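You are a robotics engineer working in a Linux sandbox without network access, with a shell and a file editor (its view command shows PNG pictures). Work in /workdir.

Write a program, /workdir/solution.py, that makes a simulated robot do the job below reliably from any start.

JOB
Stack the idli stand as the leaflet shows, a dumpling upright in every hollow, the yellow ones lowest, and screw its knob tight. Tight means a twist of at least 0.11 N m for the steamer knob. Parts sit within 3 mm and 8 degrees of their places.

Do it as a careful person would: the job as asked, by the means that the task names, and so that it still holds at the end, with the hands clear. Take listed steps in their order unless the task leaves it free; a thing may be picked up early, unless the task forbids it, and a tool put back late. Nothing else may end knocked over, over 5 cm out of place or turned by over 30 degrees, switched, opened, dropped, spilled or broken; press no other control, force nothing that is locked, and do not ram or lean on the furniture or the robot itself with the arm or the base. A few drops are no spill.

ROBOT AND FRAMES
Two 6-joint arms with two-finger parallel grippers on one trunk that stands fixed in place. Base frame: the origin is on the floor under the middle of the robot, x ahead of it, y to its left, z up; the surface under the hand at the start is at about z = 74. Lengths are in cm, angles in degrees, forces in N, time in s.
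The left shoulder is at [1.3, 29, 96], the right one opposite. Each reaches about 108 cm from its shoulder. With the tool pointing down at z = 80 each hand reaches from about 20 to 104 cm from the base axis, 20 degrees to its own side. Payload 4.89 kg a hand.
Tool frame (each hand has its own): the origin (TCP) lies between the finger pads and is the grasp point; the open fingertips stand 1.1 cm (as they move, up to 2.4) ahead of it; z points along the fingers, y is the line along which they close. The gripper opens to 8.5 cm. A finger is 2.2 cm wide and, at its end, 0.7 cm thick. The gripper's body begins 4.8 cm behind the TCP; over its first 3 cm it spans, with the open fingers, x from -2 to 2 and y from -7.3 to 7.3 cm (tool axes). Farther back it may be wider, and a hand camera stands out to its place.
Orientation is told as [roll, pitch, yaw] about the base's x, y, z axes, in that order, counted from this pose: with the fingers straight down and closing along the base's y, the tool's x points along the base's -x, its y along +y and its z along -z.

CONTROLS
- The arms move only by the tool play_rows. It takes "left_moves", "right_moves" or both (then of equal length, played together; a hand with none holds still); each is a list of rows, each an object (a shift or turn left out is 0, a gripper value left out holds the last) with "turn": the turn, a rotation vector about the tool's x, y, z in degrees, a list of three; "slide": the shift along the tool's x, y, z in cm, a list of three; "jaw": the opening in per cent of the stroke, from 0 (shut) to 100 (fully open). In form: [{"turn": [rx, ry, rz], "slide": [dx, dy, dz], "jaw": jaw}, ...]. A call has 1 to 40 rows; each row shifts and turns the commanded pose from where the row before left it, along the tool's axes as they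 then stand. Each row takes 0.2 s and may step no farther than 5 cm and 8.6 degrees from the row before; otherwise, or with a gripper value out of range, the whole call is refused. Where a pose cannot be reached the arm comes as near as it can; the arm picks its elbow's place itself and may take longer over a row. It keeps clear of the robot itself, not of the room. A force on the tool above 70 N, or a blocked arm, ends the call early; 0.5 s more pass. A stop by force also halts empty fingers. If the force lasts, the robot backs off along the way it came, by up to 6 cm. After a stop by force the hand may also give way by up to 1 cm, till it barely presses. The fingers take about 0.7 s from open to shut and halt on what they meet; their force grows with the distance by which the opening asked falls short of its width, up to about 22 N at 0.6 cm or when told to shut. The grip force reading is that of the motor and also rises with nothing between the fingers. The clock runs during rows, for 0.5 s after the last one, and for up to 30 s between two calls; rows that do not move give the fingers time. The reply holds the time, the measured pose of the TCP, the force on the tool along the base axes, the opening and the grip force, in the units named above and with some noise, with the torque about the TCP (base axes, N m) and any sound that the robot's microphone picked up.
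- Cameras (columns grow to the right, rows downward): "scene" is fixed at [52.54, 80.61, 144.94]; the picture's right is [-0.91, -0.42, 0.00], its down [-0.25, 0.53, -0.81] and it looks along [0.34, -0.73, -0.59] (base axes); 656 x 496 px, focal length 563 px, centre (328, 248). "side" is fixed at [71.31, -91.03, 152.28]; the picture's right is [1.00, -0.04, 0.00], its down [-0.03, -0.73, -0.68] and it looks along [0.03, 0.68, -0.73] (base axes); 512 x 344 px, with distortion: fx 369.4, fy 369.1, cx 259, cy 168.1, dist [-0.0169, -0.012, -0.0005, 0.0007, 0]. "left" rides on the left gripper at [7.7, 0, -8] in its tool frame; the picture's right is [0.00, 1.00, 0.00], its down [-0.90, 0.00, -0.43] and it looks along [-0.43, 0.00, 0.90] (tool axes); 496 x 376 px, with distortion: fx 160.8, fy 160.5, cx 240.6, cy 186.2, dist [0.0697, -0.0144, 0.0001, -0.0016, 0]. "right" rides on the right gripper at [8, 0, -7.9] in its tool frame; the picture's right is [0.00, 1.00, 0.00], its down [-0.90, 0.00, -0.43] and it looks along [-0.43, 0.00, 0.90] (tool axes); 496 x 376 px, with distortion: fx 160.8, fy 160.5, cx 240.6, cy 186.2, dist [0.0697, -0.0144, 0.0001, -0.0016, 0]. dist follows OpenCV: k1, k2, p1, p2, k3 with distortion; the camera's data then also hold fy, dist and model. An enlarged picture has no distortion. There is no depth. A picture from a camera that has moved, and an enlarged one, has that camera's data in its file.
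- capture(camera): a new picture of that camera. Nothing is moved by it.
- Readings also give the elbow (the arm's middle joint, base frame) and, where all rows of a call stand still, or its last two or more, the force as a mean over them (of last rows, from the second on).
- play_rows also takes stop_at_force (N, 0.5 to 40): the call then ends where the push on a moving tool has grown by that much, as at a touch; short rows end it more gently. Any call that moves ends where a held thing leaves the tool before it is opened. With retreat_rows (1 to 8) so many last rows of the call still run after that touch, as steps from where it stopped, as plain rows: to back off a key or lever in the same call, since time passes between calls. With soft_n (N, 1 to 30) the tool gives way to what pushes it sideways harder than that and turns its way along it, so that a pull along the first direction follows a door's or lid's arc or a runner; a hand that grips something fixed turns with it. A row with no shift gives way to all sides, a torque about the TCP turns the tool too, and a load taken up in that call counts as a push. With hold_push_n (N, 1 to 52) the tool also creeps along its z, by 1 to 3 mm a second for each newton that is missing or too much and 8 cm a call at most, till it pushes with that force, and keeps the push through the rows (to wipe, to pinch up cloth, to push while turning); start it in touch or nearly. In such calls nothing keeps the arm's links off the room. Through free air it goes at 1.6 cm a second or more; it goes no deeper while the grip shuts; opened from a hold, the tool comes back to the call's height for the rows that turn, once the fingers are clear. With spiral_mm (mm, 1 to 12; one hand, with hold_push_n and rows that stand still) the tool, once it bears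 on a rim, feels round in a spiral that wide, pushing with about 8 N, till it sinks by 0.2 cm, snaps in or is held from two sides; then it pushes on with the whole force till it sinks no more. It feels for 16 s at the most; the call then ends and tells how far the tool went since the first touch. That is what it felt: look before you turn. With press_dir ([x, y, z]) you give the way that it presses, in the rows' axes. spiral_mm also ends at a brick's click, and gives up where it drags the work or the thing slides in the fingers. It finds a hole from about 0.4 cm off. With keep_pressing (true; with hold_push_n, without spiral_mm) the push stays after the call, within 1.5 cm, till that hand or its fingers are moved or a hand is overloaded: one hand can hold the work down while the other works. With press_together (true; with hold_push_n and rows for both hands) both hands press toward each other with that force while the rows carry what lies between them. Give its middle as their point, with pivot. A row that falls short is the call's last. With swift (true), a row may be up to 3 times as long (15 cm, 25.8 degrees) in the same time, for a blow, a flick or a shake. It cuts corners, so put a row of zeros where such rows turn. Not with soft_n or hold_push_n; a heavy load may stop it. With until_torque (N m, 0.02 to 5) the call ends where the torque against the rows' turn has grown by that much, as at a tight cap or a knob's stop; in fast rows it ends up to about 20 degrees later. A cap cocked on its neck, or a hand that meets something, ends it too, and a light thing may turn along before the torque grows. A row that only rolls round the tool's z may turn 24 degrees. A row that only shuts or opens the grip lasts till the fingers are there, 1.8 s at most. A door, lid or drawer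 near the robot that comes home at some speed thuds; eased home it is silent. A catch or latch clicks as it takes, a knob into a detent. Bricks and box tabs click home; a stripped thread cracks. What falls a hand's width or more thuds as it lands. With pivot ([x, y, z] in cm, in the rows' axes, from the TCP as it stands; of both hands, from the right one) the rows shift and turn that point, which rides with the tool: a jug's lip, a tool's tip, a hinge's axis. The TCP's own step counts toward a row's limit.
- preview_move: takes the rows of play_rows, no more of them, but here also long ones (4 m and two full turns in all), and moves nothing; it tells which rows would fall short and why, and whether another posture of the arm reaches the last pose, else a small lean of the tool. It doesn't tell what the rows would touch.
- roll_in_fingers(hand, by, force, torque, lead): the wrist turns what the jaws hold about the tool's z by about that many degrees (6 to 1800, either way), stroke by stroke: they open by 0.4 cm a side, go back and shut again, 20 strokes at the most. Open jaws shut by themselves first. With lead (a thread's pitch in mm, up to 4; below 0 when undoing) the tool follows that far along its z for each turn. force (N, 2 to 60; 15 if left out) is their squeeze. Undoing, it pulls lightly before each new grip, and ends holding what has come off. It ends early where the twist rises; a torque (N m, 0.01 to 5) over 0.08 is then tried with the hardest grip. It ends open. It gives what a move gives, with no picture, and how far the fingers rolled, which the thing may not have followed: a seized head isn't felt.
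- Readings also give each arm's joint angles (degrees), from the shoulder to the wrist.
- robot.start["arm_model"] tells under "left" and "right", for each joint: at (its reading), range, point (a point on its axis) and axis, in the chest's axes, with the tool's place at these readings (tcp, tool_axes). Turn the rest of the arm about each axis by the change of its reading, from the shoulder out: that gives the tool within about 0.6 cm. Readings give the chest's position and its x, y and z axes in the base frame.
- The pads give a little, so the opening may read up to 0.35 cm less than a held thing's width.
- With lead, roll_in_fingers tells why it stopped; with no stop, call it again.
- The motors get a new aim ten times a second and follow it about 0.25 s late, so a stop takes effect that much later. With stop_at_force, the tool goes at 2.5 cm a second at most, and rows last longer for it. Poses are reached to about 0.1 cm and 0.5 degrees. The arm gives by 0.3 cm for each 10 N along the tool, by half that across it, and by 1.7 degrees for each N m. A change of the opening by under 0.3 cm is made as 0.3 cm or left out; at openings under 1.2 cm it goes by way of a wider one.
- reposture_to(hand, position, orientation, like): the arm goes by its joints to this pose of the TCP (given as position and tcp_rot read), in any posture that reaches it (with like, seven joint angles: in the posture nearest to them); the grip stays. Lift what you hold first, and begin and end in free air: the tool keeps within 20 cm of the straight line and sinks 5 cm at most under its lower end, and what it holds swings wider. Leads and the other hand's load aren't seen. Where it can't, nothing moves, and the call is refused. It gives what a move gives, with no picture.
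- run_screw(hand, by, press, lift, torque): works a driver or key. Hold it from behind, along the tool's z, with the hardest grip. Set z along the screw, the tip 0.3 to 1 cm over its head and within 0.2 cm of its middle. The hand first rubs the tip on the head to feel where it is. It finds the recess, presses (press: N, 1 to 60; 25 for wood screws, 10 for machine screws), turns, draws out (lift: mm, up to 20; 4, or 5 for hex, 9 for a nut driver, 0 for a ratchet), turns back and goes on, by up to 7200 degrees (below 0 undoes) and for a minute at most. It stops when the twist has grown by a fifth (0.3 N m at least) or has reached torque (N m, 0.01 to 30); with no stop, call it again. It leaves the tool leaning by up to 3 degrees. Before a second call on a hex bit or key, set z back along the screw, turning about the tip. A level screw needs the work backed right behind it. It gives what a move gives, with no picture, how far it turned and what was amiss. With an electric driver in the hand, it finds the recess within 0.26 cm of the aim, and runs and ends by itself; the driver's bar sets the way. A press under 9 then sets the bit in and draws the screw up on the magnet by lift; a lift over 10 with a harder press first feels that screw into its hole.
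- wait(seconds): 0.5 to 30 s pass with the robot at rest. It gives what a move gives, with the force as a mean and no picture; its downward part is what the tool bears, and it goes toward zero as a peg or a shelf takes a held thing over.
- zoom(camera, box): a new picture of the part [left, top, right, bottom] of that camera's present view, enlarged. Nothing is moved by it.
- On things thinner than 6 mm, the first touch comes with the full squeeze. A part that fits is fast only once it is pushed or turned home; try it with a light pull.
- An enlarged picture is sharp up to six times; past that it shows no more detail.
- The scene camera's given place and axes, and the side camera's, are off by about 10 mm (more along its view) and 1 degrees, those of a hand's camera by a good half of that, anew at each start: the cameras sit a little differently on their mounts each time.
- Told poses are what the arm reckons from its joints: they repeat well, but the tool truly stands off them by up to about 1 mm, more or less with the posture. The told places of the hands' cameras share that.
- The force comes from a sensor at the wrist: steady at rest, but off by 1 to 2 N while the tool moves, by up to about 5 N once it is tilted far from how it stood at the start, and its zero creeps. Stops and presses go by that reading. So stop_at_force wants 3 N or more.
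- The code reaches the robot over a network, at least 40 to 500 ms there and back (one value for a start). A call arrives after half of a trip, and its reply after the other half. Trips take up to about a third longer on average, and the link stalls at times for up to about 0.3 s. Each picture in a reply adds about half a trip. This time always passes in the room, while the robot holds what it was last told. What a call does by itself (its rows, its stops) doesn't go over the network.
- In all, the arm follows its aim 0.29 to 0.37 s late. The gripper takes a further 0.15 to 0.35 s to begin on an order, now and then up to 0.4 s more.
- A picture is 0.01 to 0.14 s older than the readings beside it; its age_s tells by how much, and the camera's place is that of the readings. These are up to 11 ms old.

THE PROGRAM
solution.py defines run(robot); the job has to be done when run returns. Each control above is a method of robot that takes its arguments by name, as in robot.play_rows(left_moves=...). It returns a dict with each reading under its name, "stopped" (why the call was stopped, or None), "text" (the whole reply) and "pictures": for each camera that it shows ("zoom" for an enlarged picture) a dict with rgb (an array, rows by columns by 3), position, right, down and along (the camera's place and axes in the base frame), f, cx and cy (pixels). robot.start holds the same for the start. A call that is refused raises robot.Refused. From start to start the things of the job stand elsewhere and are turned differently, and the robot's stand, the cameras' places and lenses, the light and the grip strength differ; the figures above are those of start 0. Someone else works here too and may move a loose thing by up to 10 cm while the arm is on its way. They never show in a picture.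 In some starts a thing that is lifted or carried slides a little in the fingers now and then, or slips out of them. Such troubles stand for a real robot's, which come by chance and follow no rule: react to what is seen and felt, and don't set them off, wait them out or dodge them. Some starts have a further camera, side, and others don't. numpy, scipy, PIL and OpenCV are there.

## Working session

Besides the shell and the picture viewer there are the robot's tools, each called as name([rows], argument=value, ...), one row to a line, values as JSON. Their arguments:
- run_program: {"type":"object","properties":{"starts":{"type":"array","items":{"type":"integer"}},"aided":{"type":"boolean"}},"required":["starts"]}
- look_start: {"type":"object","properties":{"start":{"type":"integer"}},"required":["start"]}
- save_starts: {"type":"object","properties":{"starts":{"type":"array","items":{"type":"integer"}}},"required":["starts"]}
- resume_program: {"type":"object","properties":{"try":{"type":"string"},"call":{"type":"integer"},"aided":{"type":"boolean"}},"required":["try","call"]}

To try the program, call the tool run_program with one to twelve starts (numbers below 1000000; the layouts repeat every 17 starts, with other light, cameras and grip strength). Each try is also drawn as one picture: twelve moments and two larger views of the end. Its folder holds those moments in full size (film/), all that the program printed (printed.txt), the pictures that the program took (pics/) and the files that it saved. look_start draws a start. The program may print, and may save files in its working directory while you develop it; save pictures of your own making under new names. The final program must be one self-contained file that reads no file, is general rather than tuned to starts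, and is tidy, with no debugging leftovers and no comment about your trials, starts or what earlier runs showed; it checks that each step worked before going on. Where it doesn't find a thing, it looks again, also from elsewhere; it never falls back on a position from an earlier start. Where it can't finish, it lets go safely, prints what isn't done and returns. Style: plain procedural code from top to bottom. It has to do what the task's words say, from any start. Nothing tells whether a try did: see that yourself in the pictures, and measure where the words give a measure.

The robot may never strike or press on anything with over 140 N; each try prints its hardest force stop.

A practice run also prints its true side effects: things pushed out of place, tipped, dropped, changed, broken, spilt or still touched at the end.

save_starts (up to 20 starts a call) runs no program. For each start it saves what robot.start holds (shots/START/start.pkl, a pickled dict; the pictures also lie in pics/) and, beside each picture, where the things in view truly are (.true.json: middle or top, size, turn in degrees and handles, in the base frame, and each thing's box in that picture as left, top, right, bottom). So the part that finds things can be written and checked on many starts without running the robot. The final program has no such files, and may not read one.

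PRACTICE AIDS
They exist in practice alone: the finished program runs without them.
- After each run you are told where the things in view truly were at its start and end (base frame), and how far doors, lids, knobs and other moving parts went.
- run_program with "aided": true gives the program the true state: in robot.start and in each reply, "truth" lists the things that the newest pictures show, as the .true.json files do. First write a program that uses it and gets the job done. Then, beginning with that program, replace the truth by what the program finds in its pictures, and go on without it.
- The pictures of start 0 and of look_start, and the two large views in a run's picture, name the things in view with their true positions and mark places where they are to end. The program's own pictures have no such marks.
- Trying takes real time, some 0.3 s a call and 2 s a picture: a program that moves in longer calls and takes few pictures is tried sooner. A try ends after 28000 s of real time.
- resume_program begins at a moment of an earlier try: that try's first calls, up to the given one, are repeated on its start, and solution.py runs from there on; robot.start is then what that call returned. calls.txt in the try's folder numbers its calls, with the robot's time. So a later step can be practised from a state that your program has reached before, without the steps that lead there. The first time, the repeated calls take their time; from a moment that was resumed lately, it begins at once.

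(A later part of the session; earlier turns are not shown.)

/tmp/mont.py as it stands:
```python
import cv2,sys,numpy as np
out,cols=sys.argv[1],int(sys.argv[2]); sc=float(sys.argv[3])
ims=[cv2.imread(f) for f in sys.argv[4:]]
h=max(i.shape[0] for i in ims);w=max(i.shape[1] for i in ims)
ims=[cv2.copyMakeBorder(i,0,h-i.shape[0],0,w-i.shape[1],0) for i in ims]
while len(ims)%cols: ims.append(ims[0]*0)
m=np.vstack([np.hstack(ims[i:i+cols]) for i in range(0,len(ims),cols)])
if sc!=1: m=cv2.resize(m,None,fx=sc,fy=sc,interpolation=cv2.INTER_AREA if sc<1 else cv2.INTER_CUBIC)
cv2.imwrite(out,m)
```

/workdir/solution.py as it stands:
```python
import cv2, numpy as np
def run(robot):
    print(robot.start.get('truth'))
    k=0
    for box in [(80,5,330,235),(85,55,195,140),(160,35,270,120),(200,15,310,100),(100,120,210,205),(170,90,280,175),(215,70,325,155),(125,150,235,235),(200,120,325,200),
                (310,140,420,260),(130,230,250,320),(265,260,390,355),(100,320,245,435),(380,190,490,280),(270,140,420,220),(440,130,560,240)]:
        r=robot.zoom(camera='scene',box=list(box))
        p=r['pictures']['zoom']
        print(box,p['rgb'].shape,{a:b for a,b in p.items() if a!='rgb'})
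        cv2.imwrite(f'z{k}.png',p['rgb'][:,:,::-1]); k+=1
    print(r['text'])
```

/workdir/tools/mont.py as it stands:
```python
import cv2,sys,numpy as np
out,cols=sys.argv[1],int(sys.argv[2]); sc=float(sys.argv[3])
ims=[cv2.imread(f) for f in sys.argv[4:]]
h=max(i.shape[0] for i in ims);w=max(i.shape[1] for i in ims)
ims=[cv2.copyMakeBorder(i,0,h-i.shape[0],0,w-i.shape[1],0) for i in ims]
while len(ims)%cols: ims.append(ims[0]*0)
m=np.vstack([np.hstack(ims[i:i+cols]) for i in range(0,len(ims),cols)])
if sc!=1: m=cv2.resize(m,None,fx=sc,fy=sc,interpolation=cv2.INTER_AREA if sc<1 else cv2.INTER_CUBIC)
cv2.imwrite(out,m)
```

View /tmp/v0.png

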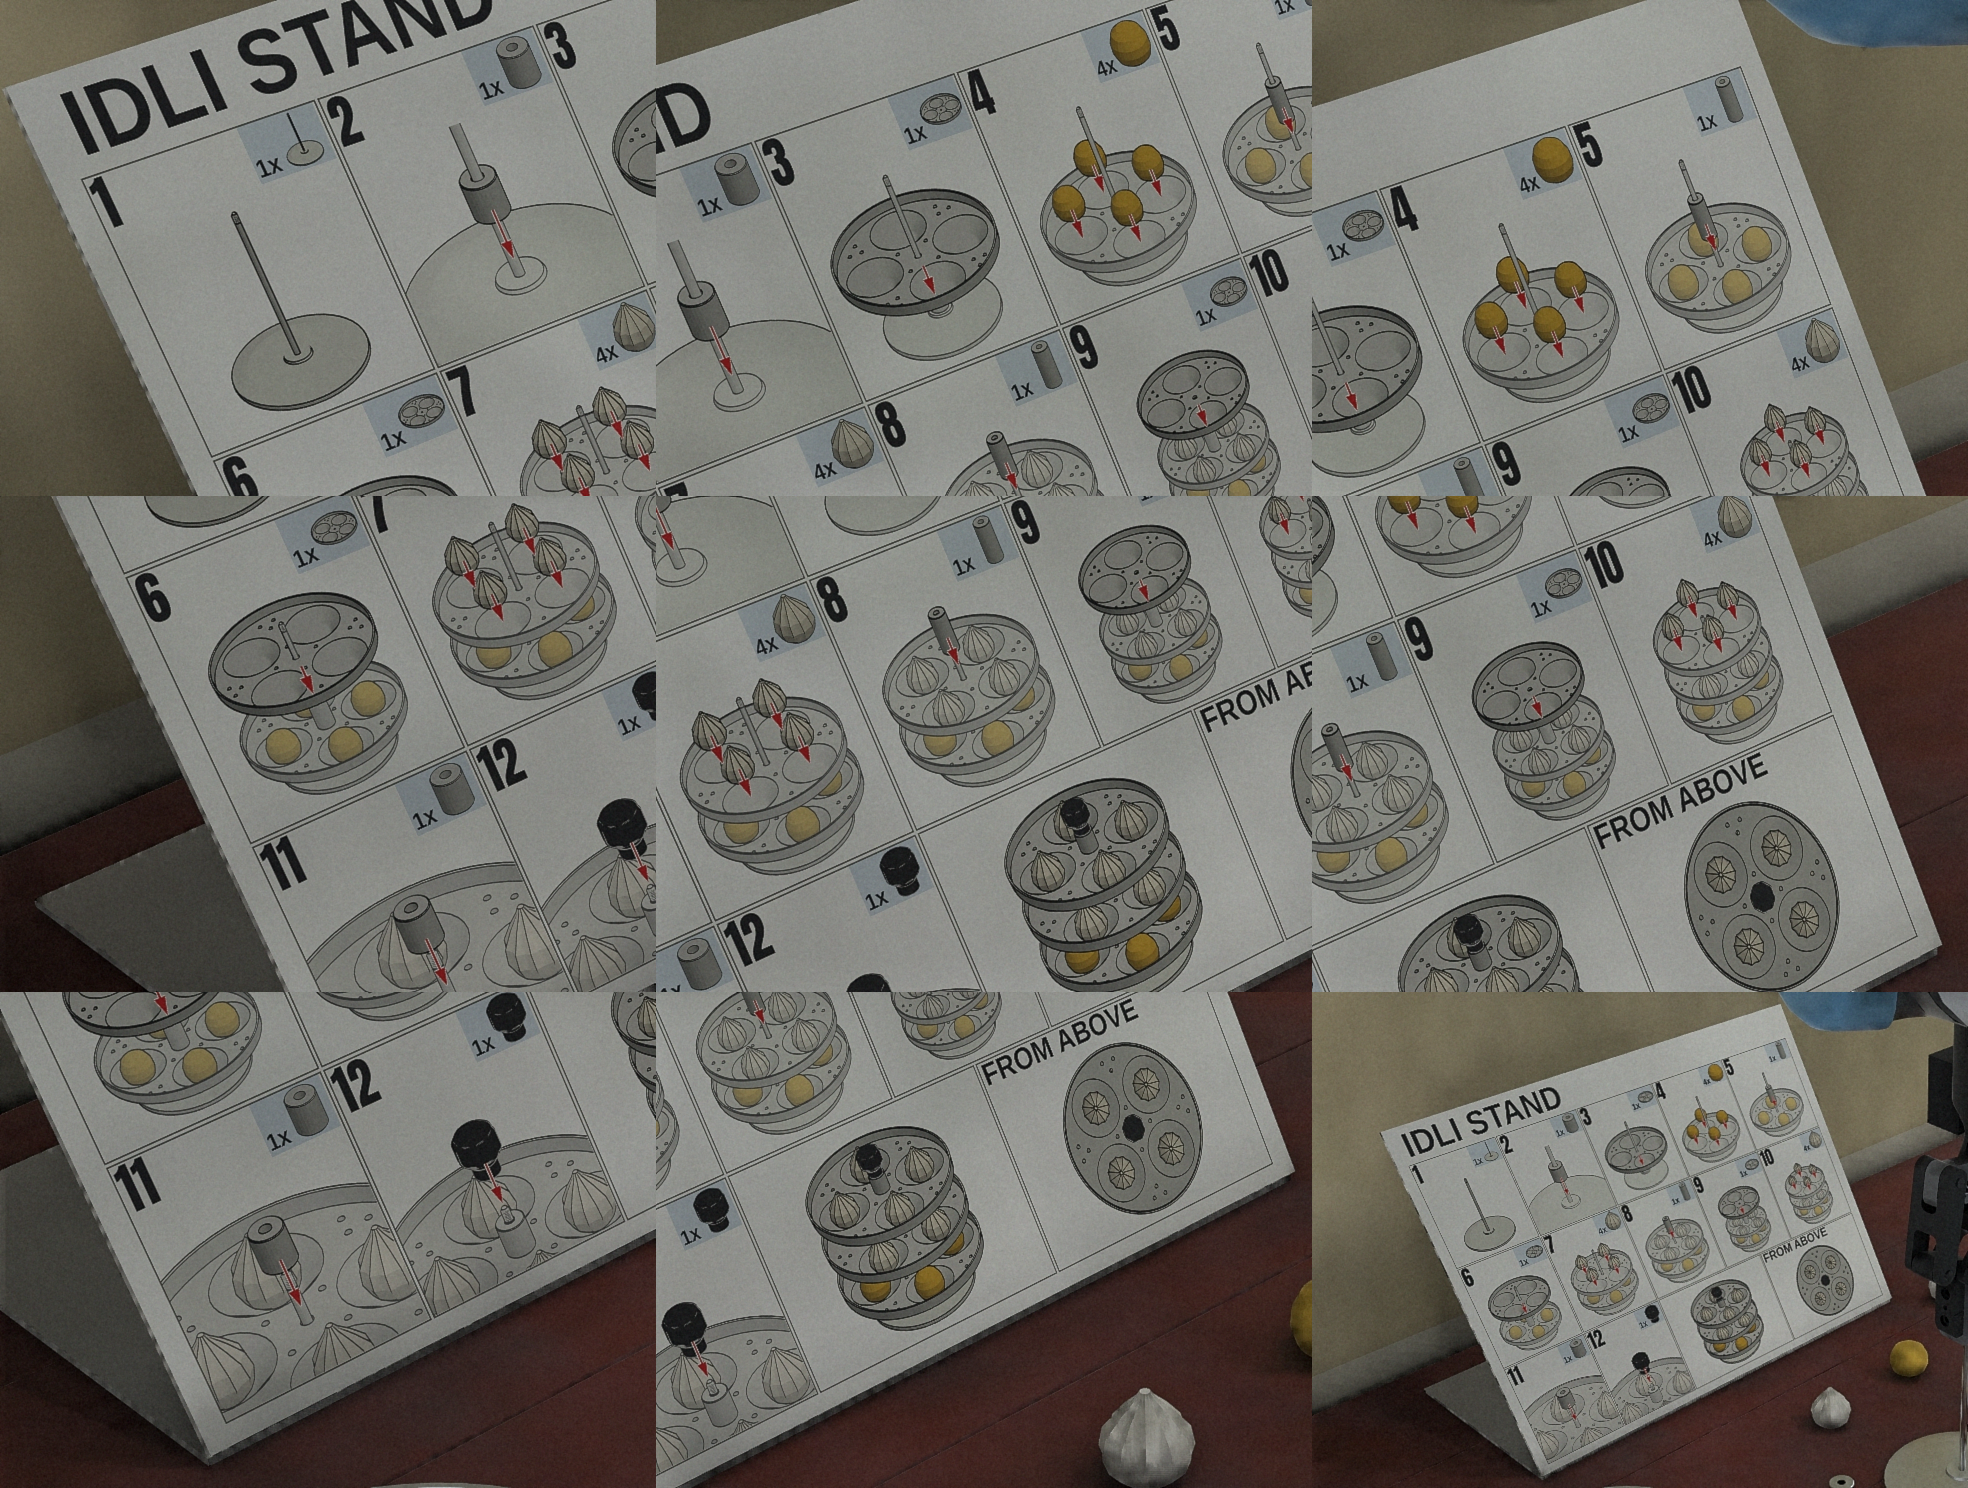

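View /tmp/v1.png

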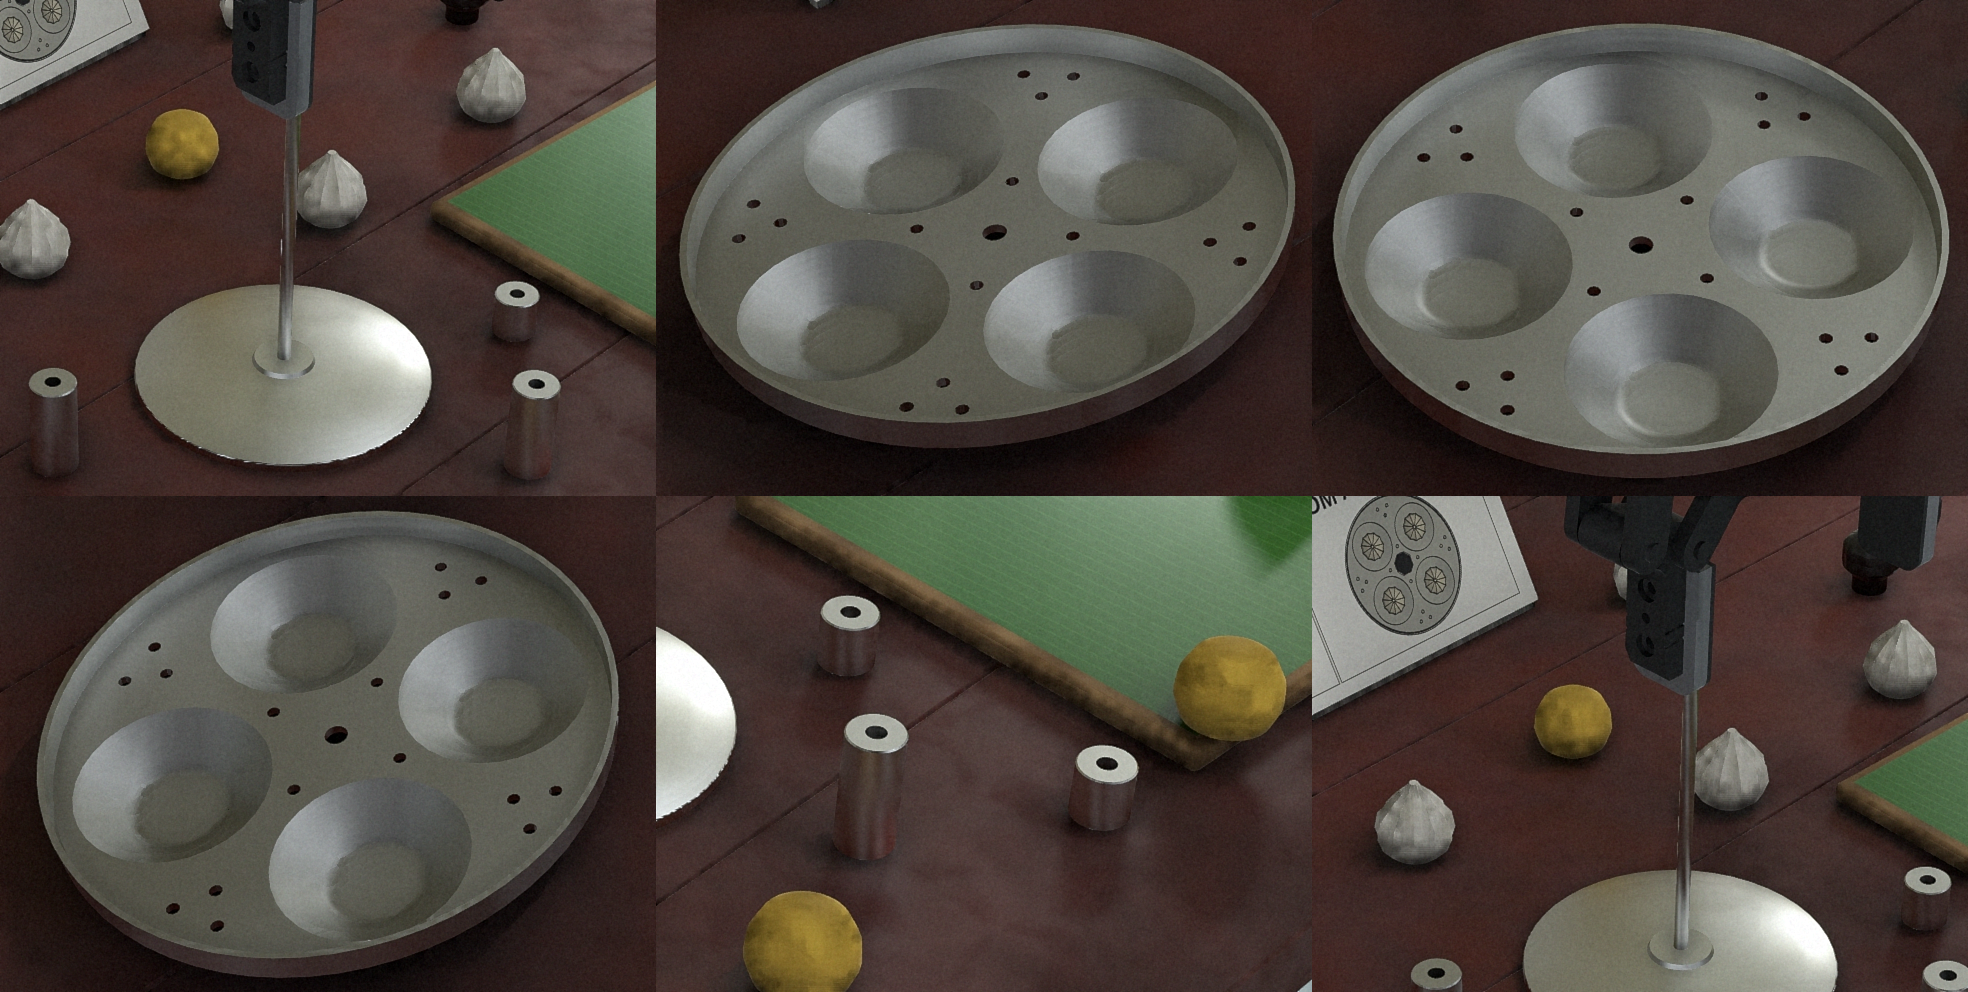

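```bash
cd /workdir; mkdir -p dev; cat > dev/base.py <<'E'
import time, pickle
import cv2, numpy as np
from scipy.spatial.transform import Rotation as Rot
np.set_printoptions(precision=2,suppress=True,linewidth=200)
R0=np.diag([-1.,1,-1])
S={}
def rpy(r,p,y): return Rot.from_euler('xyz',[r,p,y],degrees=True).as_matrix()@R0
def note(r):
    if 'left_position' in r: S['r']=r
    return r
def pose(h):
    r=S['r']; return np.array(r[h+'_position'],float), rpy(*r[h+'_tcp_rot'])
def rows_to(p0,Ra,p1,Rb,step=4.0,dstep=8.0,nmin=1):
    rv=Rot.from_matrix(Ra.T@Rb).as_rotvec()
    n=int(max(nmin,np.ceil(np.linalg.norm(p1-p0)/step),np.ceil(np.degrees(np.linalg.norm(rv))/dstep)))
    rows=[];R=Ra
    for i in range(n):
        rows.append({'slide':(R.T@(p1-p0)/n).tolist(),'turn':np.degrees(rv/n).tolist()})
        R=R@Rot.from_rotvec(rv/n).as_matrix()
    return rows
def play(h,rows,**kw):
    for i in range(0,len(rows),40):
        r=note(S['robot'].play_rows(**{h+'_moves':rows[i:i+40]},**kw))
        if r['stopped']: print('STOP',r['stopped']); break
    return r
def go(h,p,R=None,jaw=None,step=4.0,verbose=True,**kw):
    p0,Ra=pose(h); p=np.array(p,float)
    if R is None: R=Ra
    rows=rows_to(p0,Ra,p,R,step)
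    if jaw is not None: rows[0]['jaw']=jaw
    t=time.time(); r=play(h,rows,**kw)
    p1,Rb=pose(h)
    if verbose: print('go',h,p,'err',p1-p,'rot',np.degrees(Rot.from_matrix(R.T@Rb).as_rotvec()),'F',r[h+'_force'],'T',r[h+'_torque'],'op',r[h+'_opening'],r[h+'_grasp_force'],'t',r['time_s'],'real %.1f'%(time.time()-t),list(r.get('pictures',{})))
    return r
def proj(pic,P):
    P=np.atleast_2d(P)-pic['position']
    x=P@pic['right']/(P@pic['along']); y=P@pic['down']/(P@pic['along'])
    if 'dist' in pic:
        k1,k2,p1,p2,k3=pic['dist']; r2=x*x+y*y; g=1+k1*r2+k2*r2*r2
        x,y=x*g+2*p1*x*y+p2*(r2+2*x*x),y*g+p1*(r2+2*y*y)+2*p2*x*y
    return np.c_[pic['cx']+pic['f']*x,pic['cy']+pic.get('fy',pic['f'])*y]
def cam(h):
    s=S['robot'].start; c=dict(s['pictures'][h]); p0=np.array(s[h+'_position']); Ra=rpy(*s[h+'_tcp_rot'])
    p,R=pose(h); M=R@Ra.T
    c['position']=p+M@(c['position']-p0)
    for k in ('right','down','along'): c[k]=M@c[k]
    return c
def zoom(h,P,z=6,name=None):
    c=cam(h) if h in('left','right') else S['robot'].start['pictures'][h]
    H,W=c['rgb'].shape[:2]
    u,v=proj(c,np.array(P,float))[0]; w,hh=W/z,H/z
    u=np.clip(u,w/2,W-w/2); v=np.clip(v,hh/2,H-hh/2)
    t=time.time()
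    r=S['robot'].zoom(camera=h,box=[int(u-w/2),int(v-hh/2),int(u+w/2),int(v+hh/2)])
    pic=r['pictures']['zoom']
    if name:
        cv2.imwrite(name+'.png',pic['rgb'][:,:,::-1]); pickle.dump((pic,{k:v for k,v in S['r'].items() if k not in('pictures',)}),open(name+'.pkl','wb'))
    return pic
def begin(robot):
    S['robot']=robot; note(robot.start)
def truth(name,r=None):
    return [t for t in (r or S['robot'].start)['truth'] if t['name']==name]
E
cat > dev/e1.py <<'E'
def run(robot):
    begin(robot)
    F=np.array([82,-3,74.])
    r=go('left',[60,35,110],rpy(0,0,0))
    print(r['text']); print(r.keys())
    r=go('right',[75,-25,115],rpy(0,0,0))
    t=time.time(); r=robot.capture(camera='right'); print('cap',time.time()-t, r.keys(), r['text']); cv2.imwrite('a0.png',r['pictures']['right']['rgb'][:,:,::-1])
    t=time.time(); zoom('right',[80,-20,74],2,'a1'); print('zoom',time.time()-t)
    go('right',[82,-3,100],rpy(0,0,0))
    go('right',[82,-3,93],rpy(0,0,0))
    zoom('right',[82,-3,89.9],6,'a2')
    zoom('right',[82,-3,75],3,'a3')
    zoom('scene',[82,-3,89],6,'a4')
    go('right',[82,-3,100],rpy(0,0,0))
    go('right',[77,-13.1,100],rpy(0,0,0))
    go('right',[70,-20,100],rpy(0,0,0))
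    go('right',[72.8,-32.9,95],rpy(0,0,0))
    go('right',[72.8,-32.9,83],rpy(0,0,0))
    zoom('right',[72.8,-32.9,76.8],4,'a5')
    go('right',[73.7,-51.7,83],rpy(0,0,0))
    zoom('right',[73.7,-51.7,75.5],4,'a6')
    go('right',[70.4,-15,95],rpy(0,0,0))
    go('right',[70.4,-5.9,95],rpy(0,0,0))
    go('right',[70.4,-5.9,84],rpy(0,0,0))
    zoom('right',[70.4,-5.9,77],5,'a7')
    r=robot.capture(camera='right'); cv2.imwrite('a8.png',r['pictures']['right']['rgb'][:,:,::-1])
    go('right',[70.4,-5.9,100],rpy(0,0,0))
    go('right',[75,-35,100],rpy(0,0,0))
    for k,dz in enumerate([0,8,16]):
        zoom('scene',[75,-35,102+dz],4,'b%d'%k)
    go('right',[75,-35,100],rpy(0,0,90))
    zoom('scene',[75,-35,108],2.5,'b3');zoom('side',[75,-35,108],2.5,'b4')
    go('left',[76,40,95],rpy(0,0,0))
    zoom('left',[76,40,75],2.5,'b5')
    for i in range(3):
        go('left',[76,40,95],rpy(0,0,0))
    go('left',[76,40,95],rpy(0,-30,30))
    go('left',[76,40,95],rpy(0,-30,30))
    print(robot.preview_move(left_moves=[{'slide':[0,0,60]}])['text'])
E
cat > dev/mk.sh <<'E'
#!/bin/bash
cat /workdir/dev/base.py /workdir/dev/$1.py > /workdir/solution.py
E
chmod +x dev/mk.sh; dev/mk.sh e1
```

```text
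(no output)
```

run_program(starts=[14])

```text
start 14: the program ran to its end; ended at 47 s after 38 calls; force stops 0; side effects: none; picture: runs/003_start14/film.png
truly, at the start (base frame, cm): steamer foot middle [82.0, -3.0, 81.9], turned -90.0 degrees; short spacer middle [77.0, -13.1, 75.0], turned 34.0 degrees; steamer plate middle [70.5, 15.6, 75.2], turned -81.0 degrees; round dumpling middle [73.7, -51.7, 75.5], turned 129.0 degrees; round dumpling middle [67.6, 0.9, 75.5], turned -121.0 degrees; round dumpling middle [97.1, -12.0, 75.5], turned 84.0 degrees; round dumpling middle [65.2, -18.1, 76.5], turned -35.0 degrees; long spacer middle [70.4, -5.9, 76.2], turned 140.0 degrees; steamer plate middle [76.0, 40.4, 75.2], turned -68.0 degrees; pointed dumpling middle [72.8, -32.9, 76.8], turned 5.0 degrees; pointed dumpling middle [96.2, -1.0, 75.8], turned 145.0 degrees; pointed dumpling middle [60.2, -26.9, 75.8], turned 97.0 degrees; pointed dumpling middle [89.7, -26.9, 75.8], turned -47.0 degrees; long spacer middle [84.8, 8.3, 76.2], turned 72.0 degrees; steamer plate middle [92.2, 25.7, 75.2], turned -49.0 degrees; pointed dumpling middle [89.2, -14.0, 75.8], turned 26.0 degrees
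truly, at the end (base frame, cm): steamer foot middle [82.0, -3.0, 81.9], turned -90.0 degrees; short spacer middle [77.0, -13.1, 75.0], turned 34.0 degrees; steamer plate middle [70.5, 15.6, 75.2], turned -81.0 degrees; round dumpling middle [73.7, -51.7, 75.5], turned 129.0 degrees; round dumpling middle [67.6, 0.9, 75.5], turned -121.0 degrees; round dumpling middle [97.1, -12.0, 75.5], turned 84.0 degrees; round dumpling middle [65.2, -18.1, 76.5], turned -35.0 degrees; long spacer middle [70.4, -5.9, 76.2], turned 140.0 degrees; steamer plate middle [76.0, 40.4, 75.2], turned -68.0 degrees; pointed dumpling middle [72.8, -32.9, 76.8], turned 5.0 degrees; pointed dumpling middle [96.2, -1.0, 75.8], turned 145.0 degrees; pointed dumpling middle [60.2, -26.9, 75.8], turned 97.0 degrees; pointed dumpling middle [89.7, -26.9, 75.8], turned -47.0 degrees; long spacer middle [84.8, 8.3, 76.2], turned 72.0 degrees; steamer plate middle [92.2, 25.7, 75.2], turned -49.0 degrees; pointed dumpling middle [89.2, -14.0, 75.8], turned 26.0 degrees
 0.01 0.03] rot [0. 0. 0.] F [0.0, 0.2, 0.1] T [-0.03, 0.02, 0.01] op 8.53 0.0 t 14.7 real 1.2 []
go right [ 70. -20. 100.] err [-0.06  0.1  -0.02] rot [-0.1 -0.1 -0. ] F [0.5, 0.1, 0.2] T [0.0, 0.08, 0.02] op 8.53 0.0 t 16.1 real 1.0 []
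go right [ 72.8 -32.9  95. ] err [-0.01 -0.03  0.01] rot [-0.1  0.   0. ] F [0.3, 0.6, 0.3] T [-0.09, 0.07, 0.01] op 8.53 0.1 t 17.7 real 0.9 []
go right [ 72.8 -32.9  83. ] err [-0.04 -0.07  0.02] rot [0. 0. 0.] F [0.1, 0.2, 0.8] T [-0.03, 0.03, 0.01] op 8.53 0.0 t 20.2 real 1.2 []
go right [ 73.7 -51.7  83. ] err [ 0.   -0.06  0.12] rot [-0.2  0.   0. ] F [0.2, 0.4, 0.3] T [-0.07, 0.06, 0.0] op 8.53 0.1 t 22.4 real 1.2 []
go right [ 70.4 -15.   95. ] err [-0.01  0.07 -0.28] rot [ 0.4 -0.1  0. ] F [0.2, -0.3, -0.3] T [0.06, 0.02, 0.0] op 8.53 0.0 t 25.6 real 1.6 []
go right [70.4 -5.9 95. ] err [-0.05  0.01  0.05] rot [0.  0.3 0. ] F [0.3, -0.2, 0.2] T [0.02, 0.04, 0.01] op 8.53 0.1 t 27.0 real 1.1 []
go right [70.4 -5.9 84. ] err [ 0.14 -0.01  0.1 ] rot [ 0.  -0.2  0. ] F [0.1, 0.2, 0.8] T [-0.03, 0.03, 0.02] op 8.53 0.2 t 28.4 real 0.8 []
go right [ 70.4  -5.9 100. ] err [-0.01 -0.01 -0.1 ] rot [-0.1  0.1  0. ] F [0.0, 0.0, -0.3] T [-0.01, 0.01, 0.0] op 8.53 0.0 t 30.7 real 1.0 []
go right [ 75. -35. 100.] err [-0.01 -0.04  0.11] rot [-0.1 -0.1 -0. ] F [0.0, -0.1, 0.2] T [0.02, 0.0, 0.01] op 8.53 0.1 t 33.3 real 1.6 []
go right [ 75. -35. 100.] err [ 0.02  0.01 -0.08] rot [-0.1 -0.2 -0.2] F [0.2, 0.0, 0.2] T [-0.01, 0.02, 0.01] op 8.53 0.0 t 37.6 real 1.8 []
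go left [76. 40. 95.] err [0.   0.07 0.04] rot [0.  0.1 0. ] F [0.1, 0.4, 0.5] T [-0.07, 0.01, -0.01] op 8.53 0.1 t 40.4 real 1.2 []
go left [76. 40. 95.] err [ 0.02 -0.08 -0.07] rot [0. 0. 0.] F [0.1, -0.1, 0.0] T [0.02, 0.02, 0.0] op 8.53 0.0 t 41.8 real 0.7 []
go left [76. 40. 95.] err [0.01 0.07 0.05] rot [0. 0. 0.] F [0.0, 0.7, -0.1] T [-0.1, 0.0, 0.01] op 8.53 0.0 t 42.8 real 0.6 []
go left [76. 40. 95.] err [-0.04  0.01  0.04] rot [0. 0. 0.] F [-0.1, 0.4, -0.2] T [-0.06, -0.02, 0.01] op 8.53 0.0 t 43.9 real 0.9 []
go left [76. 40. 95.] err [ 0.04 -0.03  0.02] rot [ 0.15 -0.2  -0.09] F [0.1, -0.5, -0.8] T [0.13, -0.04, 0.03] op 8.53 0.0 t 45.9 real 1.2 []
go left [76. 40. 95.] err [-0.07  0.06 -0.1 ] rot [ 0.15 -0.2   0.09] F [0.7, -0.2, -0.4] T [0.07, 0.05, 0.04] op 8.53 0.0 t 46.9 real 0.6 []
left hand would fall short: row 1 (row 1: joint 2 at its end (1 is at the shoulder); short by 3.5 cm and 0.0 degrees; no clear posture reaches the last pose from here)
```

```bash
cd /workdir/runs/003_start14; head -n 50 printed.txt | cut -c1-400; python3 /tmp/mont.py /tmp/v0.png 3 1 a0.png a1.png a2.png a3.png a5.png a6.png a7.png a8.png b5.png;  python3 /tmp/mont.py /tmp/v1.png 3 0.8 a4.png b0.png b1.png b2.png b3.png b4.png
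```

```text
go left [ 60.  35. 110.] err [-0.12  0.01  0.02] rot [ 0.2 -0.1  0. ] F [-0.3, -0.4, -0.2] T [0.07, -0.06, 0.01] op 8.53 0.1 t 1.7 real 1.0 []
time_s: 1.7
left_position: [59.88, 35.01, 110.02]
left_tcp_rot: [-0.2, -0.1, 0.0]
left_force: [-0.3, -0.4, -0.2]
left_torque: [0.07, -0.06, 0.01]
left_opening: 8.53
left_grasp_force: 0.1
left_joint angles: [-7.0, 4.9, 0.0, 91.2, 96.1, 89.8, -7.0]
left_elbow: [9.7, 41.69, 138.29]
right_position: [52.8, -34.88, 98.43]
right_tcp_rot: [0.0, 0.0, 0.0]
right_force: [-0.2, -0.1, -0.1]
right_torque: [0.01, -0.01, 0.01]
right_opening: 8.53
right_grasp_force: 0.0
right_joint angles: [-7.8, -0.6, 0.0, 114.5, 113.9, 90.0, -7.8]
right_elbow: [5.62, -41.2, 138.51]
left joints allow a turn about the tool's z of: [160.0, -180.0]
chest position: [-0.0, -0.01, 96.0]
chest axes: [[1.0, 0.0001, 0.0], [-0.0001, 1.0, 0.0001], [0.0, -0.0001, 1.0]]
dict_keys(['stopped', 'text', 'time_s', 'left_position', 'left_tcp_rot', 'left_force', 'left_torque', 'left_opening', 'left_grasp_force', 'left_joint angles', 'left_elbow', 'right_position', 'right_tcp_rot', 'right_force', 'right_torque', 'right_opening', 'right_grasp_force', 'right_joint angles', 'right_elbow', "left joints allow a turn about the tool's z of", 'chest position', 'chest axes', 'pic
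go right [ 75. -25. 115.] err [-0.02  0.11 -0.01] rot [0.1 0.  0. ] F [0.1, 0.2, -0.1] T [-0.03, 0.0, 0.01] op 8.53 0.0 t 4.2 real 1.4 []
cap 0.5776457786560059 dict_keys(['stopped', 'text', 'taken', 'pictures']) taken
zoom 0.5916144847869873
go right [ 82.  -3. 100.] err [ 0.02 -0.07  0.1 ] rot [0. 0. 0.] F [-0.1, 0.2, 0.2] T [-0.03, 0.0, 0.03] op 8.53 0.0 t 8.0 real 1.8 []
go right [82. -3. 93.] err [-0.01 -0.02  0.  ] rot [0. 0. 0.] F [0.1, -0.1, 0.5] T [0.01, 0.03, 0.02] op 8.53 0.0 t 9.2 real 0.9 []
go right [ 82.  -3. 100.] err [ 0.06  0.06 -0.12] rot [0. 0. 0.] F [0.2, 0.1, 0.4] T [-0.01, 0.03, 0.03] op 8.53 0.0 t 12.4 real 1.2 []
go right [ 77.  -13.1 100. ] err [0.02 0.01 0.03] rot [0. 0. 0.] F [0.0, 0.2, 0.1] T [-0.03, 0.02, 0.01] op 8.53 0.0 t 14.7 real 1.2 []
go right [ 70. -20. 100.] err [-0.06  0.1  -0.02] rot [-0.1 -0.1 -0. ] F [0.5, 0.1, 0.2] T [0.0, 0.08, 0.02] op 8.53 0.0 t 16.1 real 1.0 []
go right [ 72.8 -32.9  95. ] err [-0.01 -0.03  0.01] rot [-0.1  0.   0. ] F [0.3, 0.6, 0.3] T [-0.09, 0.07, 0.01] op 8.53 0.1 t 17.7 real 0.9 []
go right [ 72.8 -32.9  83. ] err [-0.04 -0.07  0.02] rot [0. 0. 0.] F [0.1, 0.2, 0.8] T [-0.03, 0.03, 0.01] op 8.53 0.0 t 20.2 real 1.2 []
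go right [ 73.7 -51.7  83. ] err [ 0.   -0.06  0.12] rot [-0.2  0.   0. ] F [0.2, 0.4, 0.3] T [-0.07, 0.06, 0.0] op 8.53 0.1 t 22.4 real 1.2 []
go right [ 70.4 -15.   95. ] err [-0.01  0.07 -0.28] rot [ 0.4 -0.1  0. ] F [0.2, -0.3, -0.3] T [0.06, 0.02, 0.0] op 8.53 0.0 t 25.6 real 1.6 []
go right [70.4 -5.9 95. ] err [-0.05  0.01  0.05] rot [0.  0.3 0. ] F [0.3, -0.2, 0.2] T [0.02, 0.04, 0.01] op 8.53 0.1 t 27.0 real 1.1 []
go right [70.4 -5.9 84. ] err [ 0.14 -0.01  0.1 ] rot [ 0.  -0.2  0. ] F [0.1, 0.2, 0.8] T [-0.03, 0.03, 0.02] op 8.53 0.2 t 28.4 real 0.8 []
go right [ 70.4  -5.9 100. ] err [-0.01 -0.01 -0.1 ] rot [-0.1  0.1  0. ] F [0.0, 0.0, -0.3] T [-0.01, 0.01, 0.0] op 8.53 0.0 t 30.7 real 1.0 []
go right [ 75. -35. 100.] err [-0.01 -0.04  0.11] rot [-0.1 -0.1 -0. ] F [0.0, -0.1, 0.2] T [0.02, 0.0, 0.01] op 8.53 0.1 t 33.3 real 1.6 []
go right [ 75. -35. 100.] err [ 0.02  0.01 -0.08] rot [-0.1 -0.2 -0.2] F [0.2, 0.0, 0.2] T [-0.01, 0.02, 0.01] op 8.53 0.0 t 37.6 real 1.8 []
go left [76. 40. 95.] err [0.   0.07 0.04] rot [0.  0.1 0. ] F [0.1, 0.4, 0.5] T [-0.07, 0.01, -0.01] op 8.53 0.1 t 40.4 real 1.2 []
go left [76. 40. 95.] err [ 0.02 -0.08 -0.07] rot [0. 0. 0.] F [0.1, -0.1, 0.0] T [0.02, 0.02, 0.0] op 8.53 0.0 t 41.8 real 0.7 []
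go left [76. 40. 95.] err [0.01 0.07 0.05] rot [0. 0. 0.] F [0.0, 0.7, -0.1] T [-0.1, 0.0, 0.01] op 8.53 0.0 t 42.8 real 0.6 []
go left [76. 40. 95.] err [-0.04  0.01  0.04] rot [0. 0. 0.] F [-0.1, 0.4, -0.2] T [-0.06, -0.02, 0.01] op 8.53 0.0 t 43.9 real 0.9 []
go left [76. 40. 95.] err [ 0.04 -0.03  0.02] rot [ 0.15 -0.2  -0.09] F [0.1, -0.5, -0.8] T [0.13, -0.04, 0.03] op 8.53 0.0 t 45.9 real 1.2 []
go left [76. 40. 95.] err [-0.07  0.06 -0.1 ] rot [ 0.15 -0.2   0.09] F [0.7, -0.2, -0.4] T [0.07, 0.05, 0.04] op 8.53 0.0 t 46.9 real 0.6 []
left hand would fall short: row 1 (row 1: joint 2 at its end (1 is at the shoulder); short by 3.5 cm and 0.0 degrees; no clear posture reaches the last pose from here)
```

View /tmp/v0.png

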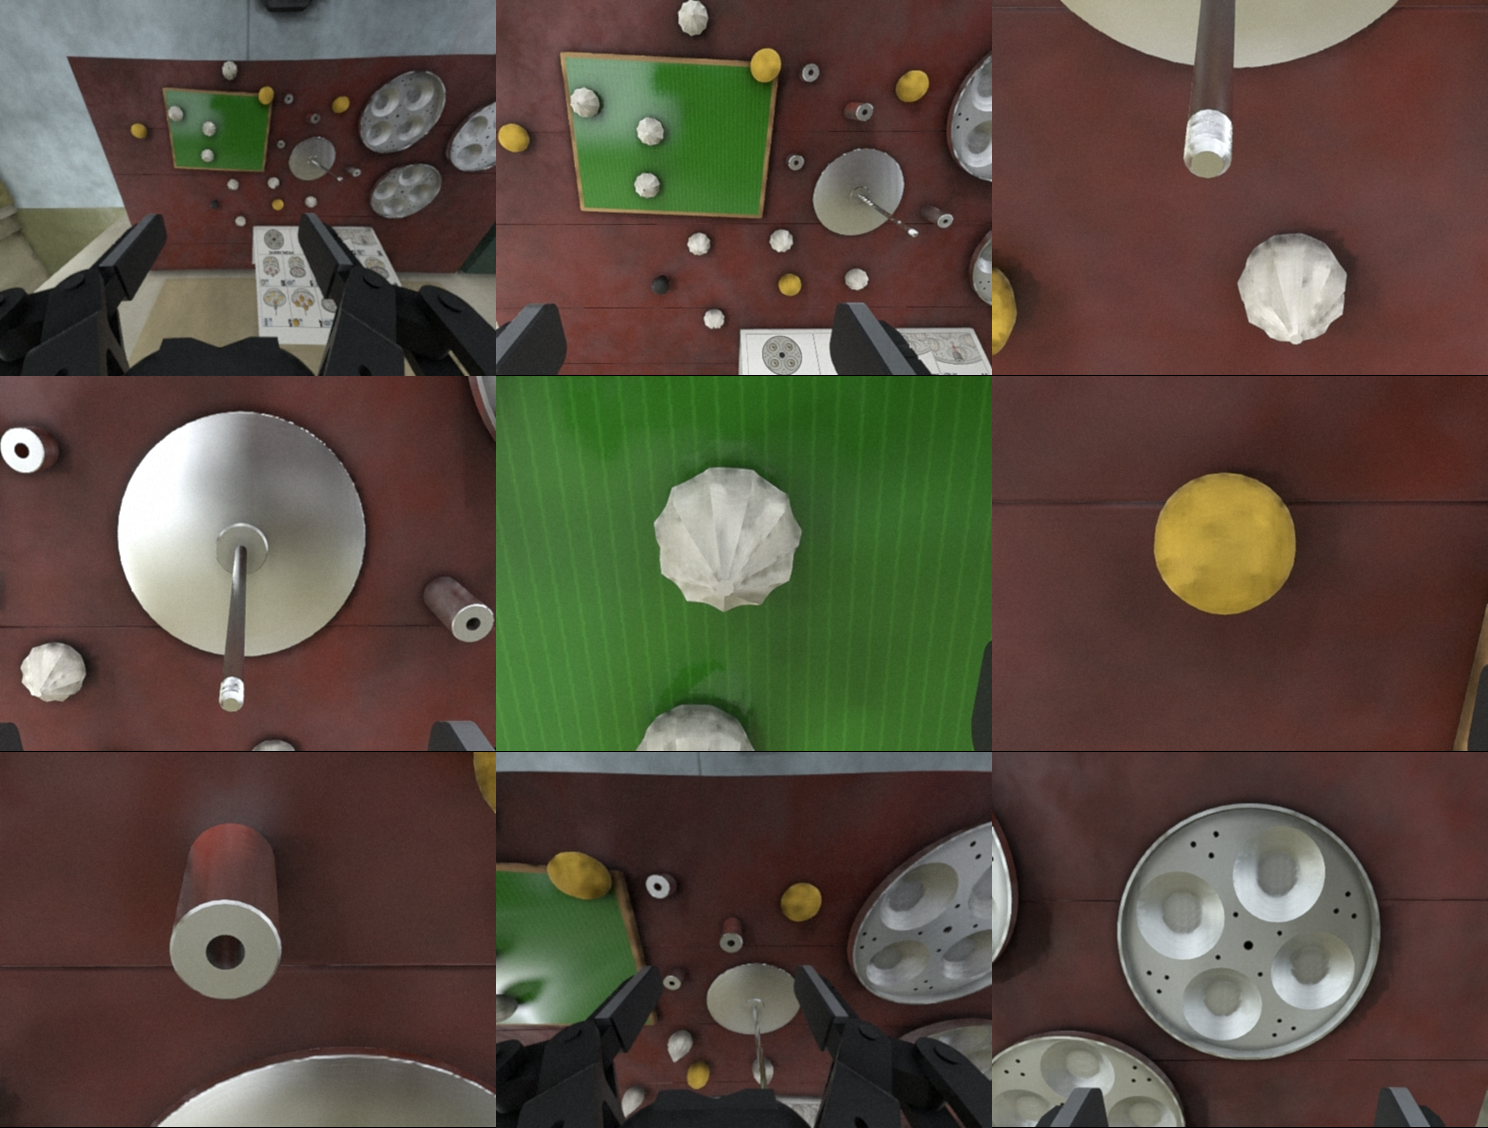

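View /tmp/v1.png

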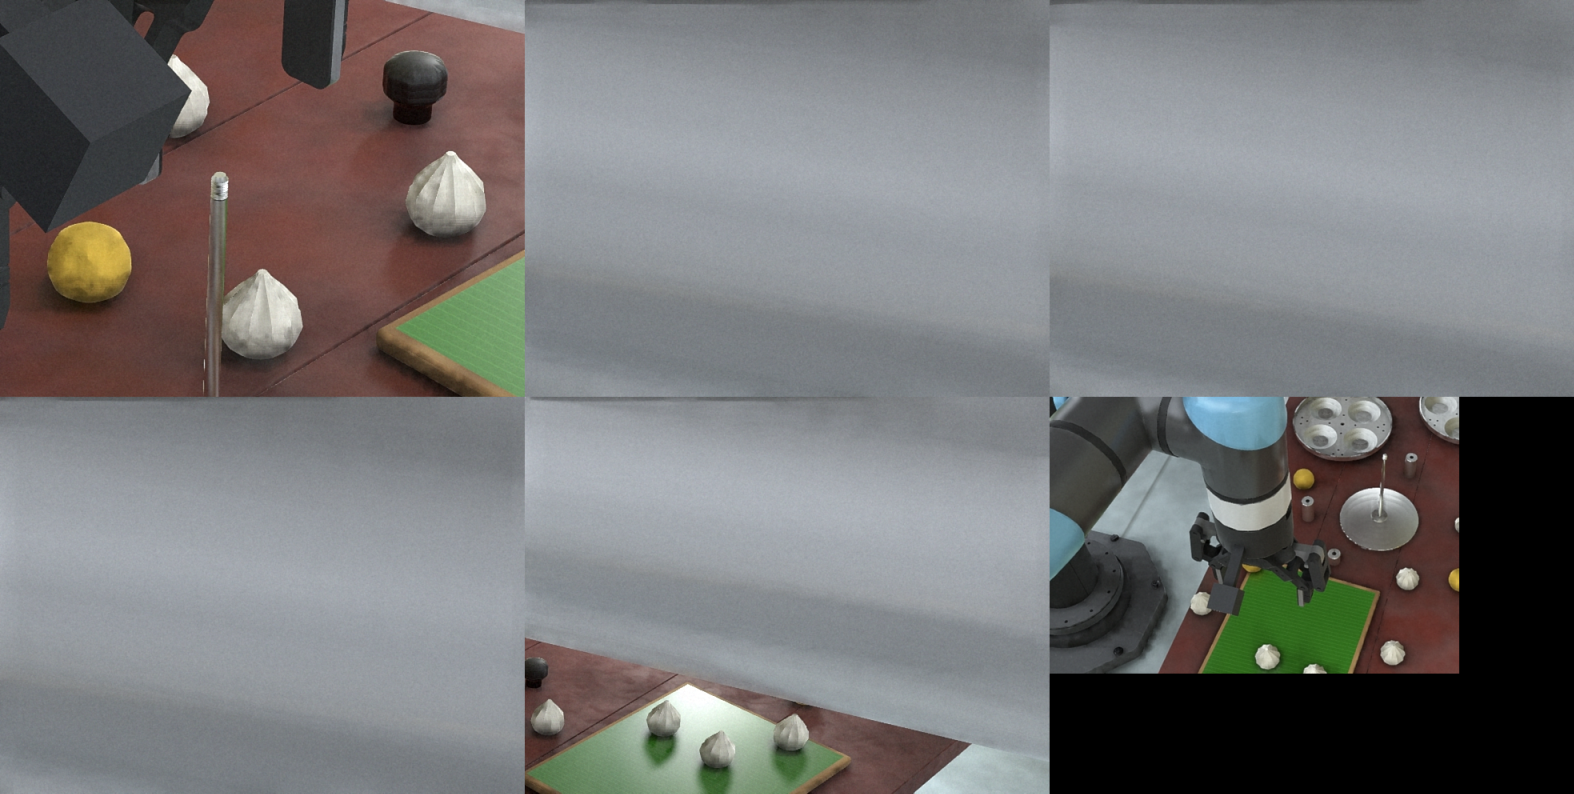

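```bash
cd /workdir; python3 - <<'E'
s=open('dev/base.py').read()
s=s.replace("""    p0,Ra=pose(h); p=np.array(p,float)
    if R is None: R=Ra
""","""    p0,Ra=S[h]; p=np.array(p,float)
    if R is None: R=Ra
    S[h]=(p,R)
""").replace("""    p1,Rb=pose(h)
    if verbose""","""    p1,Rb=pose(h)
    if r['stopped']: S[h]=(p1,Rb)
    if verbose""").replace("S['robot']=robot; note(robot.start)","S['robot']=robot; note(robot.start); S['left']=pose('left'); S['right']=pose('right')")
s+='''
def show(h,tag=''):
    r=S['r']; print(tag,h,'t',r['time_s'],r[h+'_position'],r[h+'_tcp_rot'],'F',r[h+'_force'],'T',r[h+'_torque'],'op',r[h+'_opening'],r[h+'_grasp_force'],[ (k,v) for k,v in r.items() if 'sound' in k or 'hear' in k])
def wait(s=0.5): return note(S['robot'].wait(seconds=s))
def jaw(h,cm,n=1,tag='jaw'):
    r=play(h,[{'jaw':float(np.clip(cm/8.5*100,0,100))}]+[{}]*(n-1)); show(h,tag+' %.2f'%cm); return r
def snap(c,name):
    p=S['robot'].capture(camera=c)['pictures'][c]; cv2.imwrite(name+'.png',p['rgb'][:,:,::-1]); pickle.dump((p,S['r']),open(name+'.pkl','wb')); return p
def extra(r):
    print([l for l in r['text'].split('\\n') if not l.startswith(('left_','right_','chest','time_s'))], r['stopped'])
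'''
open('dev/base.py','w').write(s)
E
cat > dev/e2.py <<'E'
def run(robot):
    begin(robot)
    go('right',[70,-22,100],rpy(0,0,0))
    for i in range(4): wait(0.5); show('right')
    for d in [(0.05,0,0),(0.05,0,0),(0.05,0.05,0),(0,0,0.05),(-0.15,-0.05,-0.05)]:
        go('right',S['right'][0]+d); wait(0.5); show('right')
    go('left',[70,20,103],rpy(0,-62,-90))
    zoom('left',[70,-22,110],4,'a0')
    jaw('right',0)
    zoom('left',[70,-22,104],6,'a1')
    go('right',[70,-22,100],rpy(0,0,-90))
    zoom('left',[70,-22,110],4,'a2')
    jaw('right',2)
    zoom('left',[70,-22,104],6,'a3')
    jaw('right',8.5)
    zoom('left',[70,-22,104],6,'a4')
    for w in [8,7,6,5,4.5,4,3.7,3.4,3,2,1.5,1,0.5,0.2,0]:
        jaw('right',w)
    snap('right','a5')
    go('right',[72.8,-32.9,90],rpy(0,0,0),jaw=70)
    go('right',[72.8,-32.9,77.6],rpy(0,0,0))
    for w in [4.6,4.2,3.85,3.5]:
        r=jaw('right',w); wait(0.5); show('right')
    go('right',[72.8,-32.9,82]); wait(1); show('right')
    zoom('right',[72.8,-32.9,81],3,'a6')
    go('right',[72.8,-32.9,77.6]);jaw('right',6)
    go('right',[72.8,-32.9,85])
    go('right',[73.7,-51.7,85])
    go('right',[73.7,-51.7,76.6])
    for w in [4.4,4.0,3.65,3.3,2.95,2.6]:
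        r=jaw('right',w); wait(0.5); show('right')
    extra(r)
    go('right',[73.7,-51.7,82]); wait(1); show('right')
    zoom('right',[73.7,-51.7,81],3,'a7')
    go('right',[73.7,-51.7,76.6]);jaw('right',6)
    go('right',[73.7,-51.7,83])
    zoom('right',[73.7,-51.7,75.5],5,'a8')
E
dev/mk.sh e2
```

```text
(no output)
```

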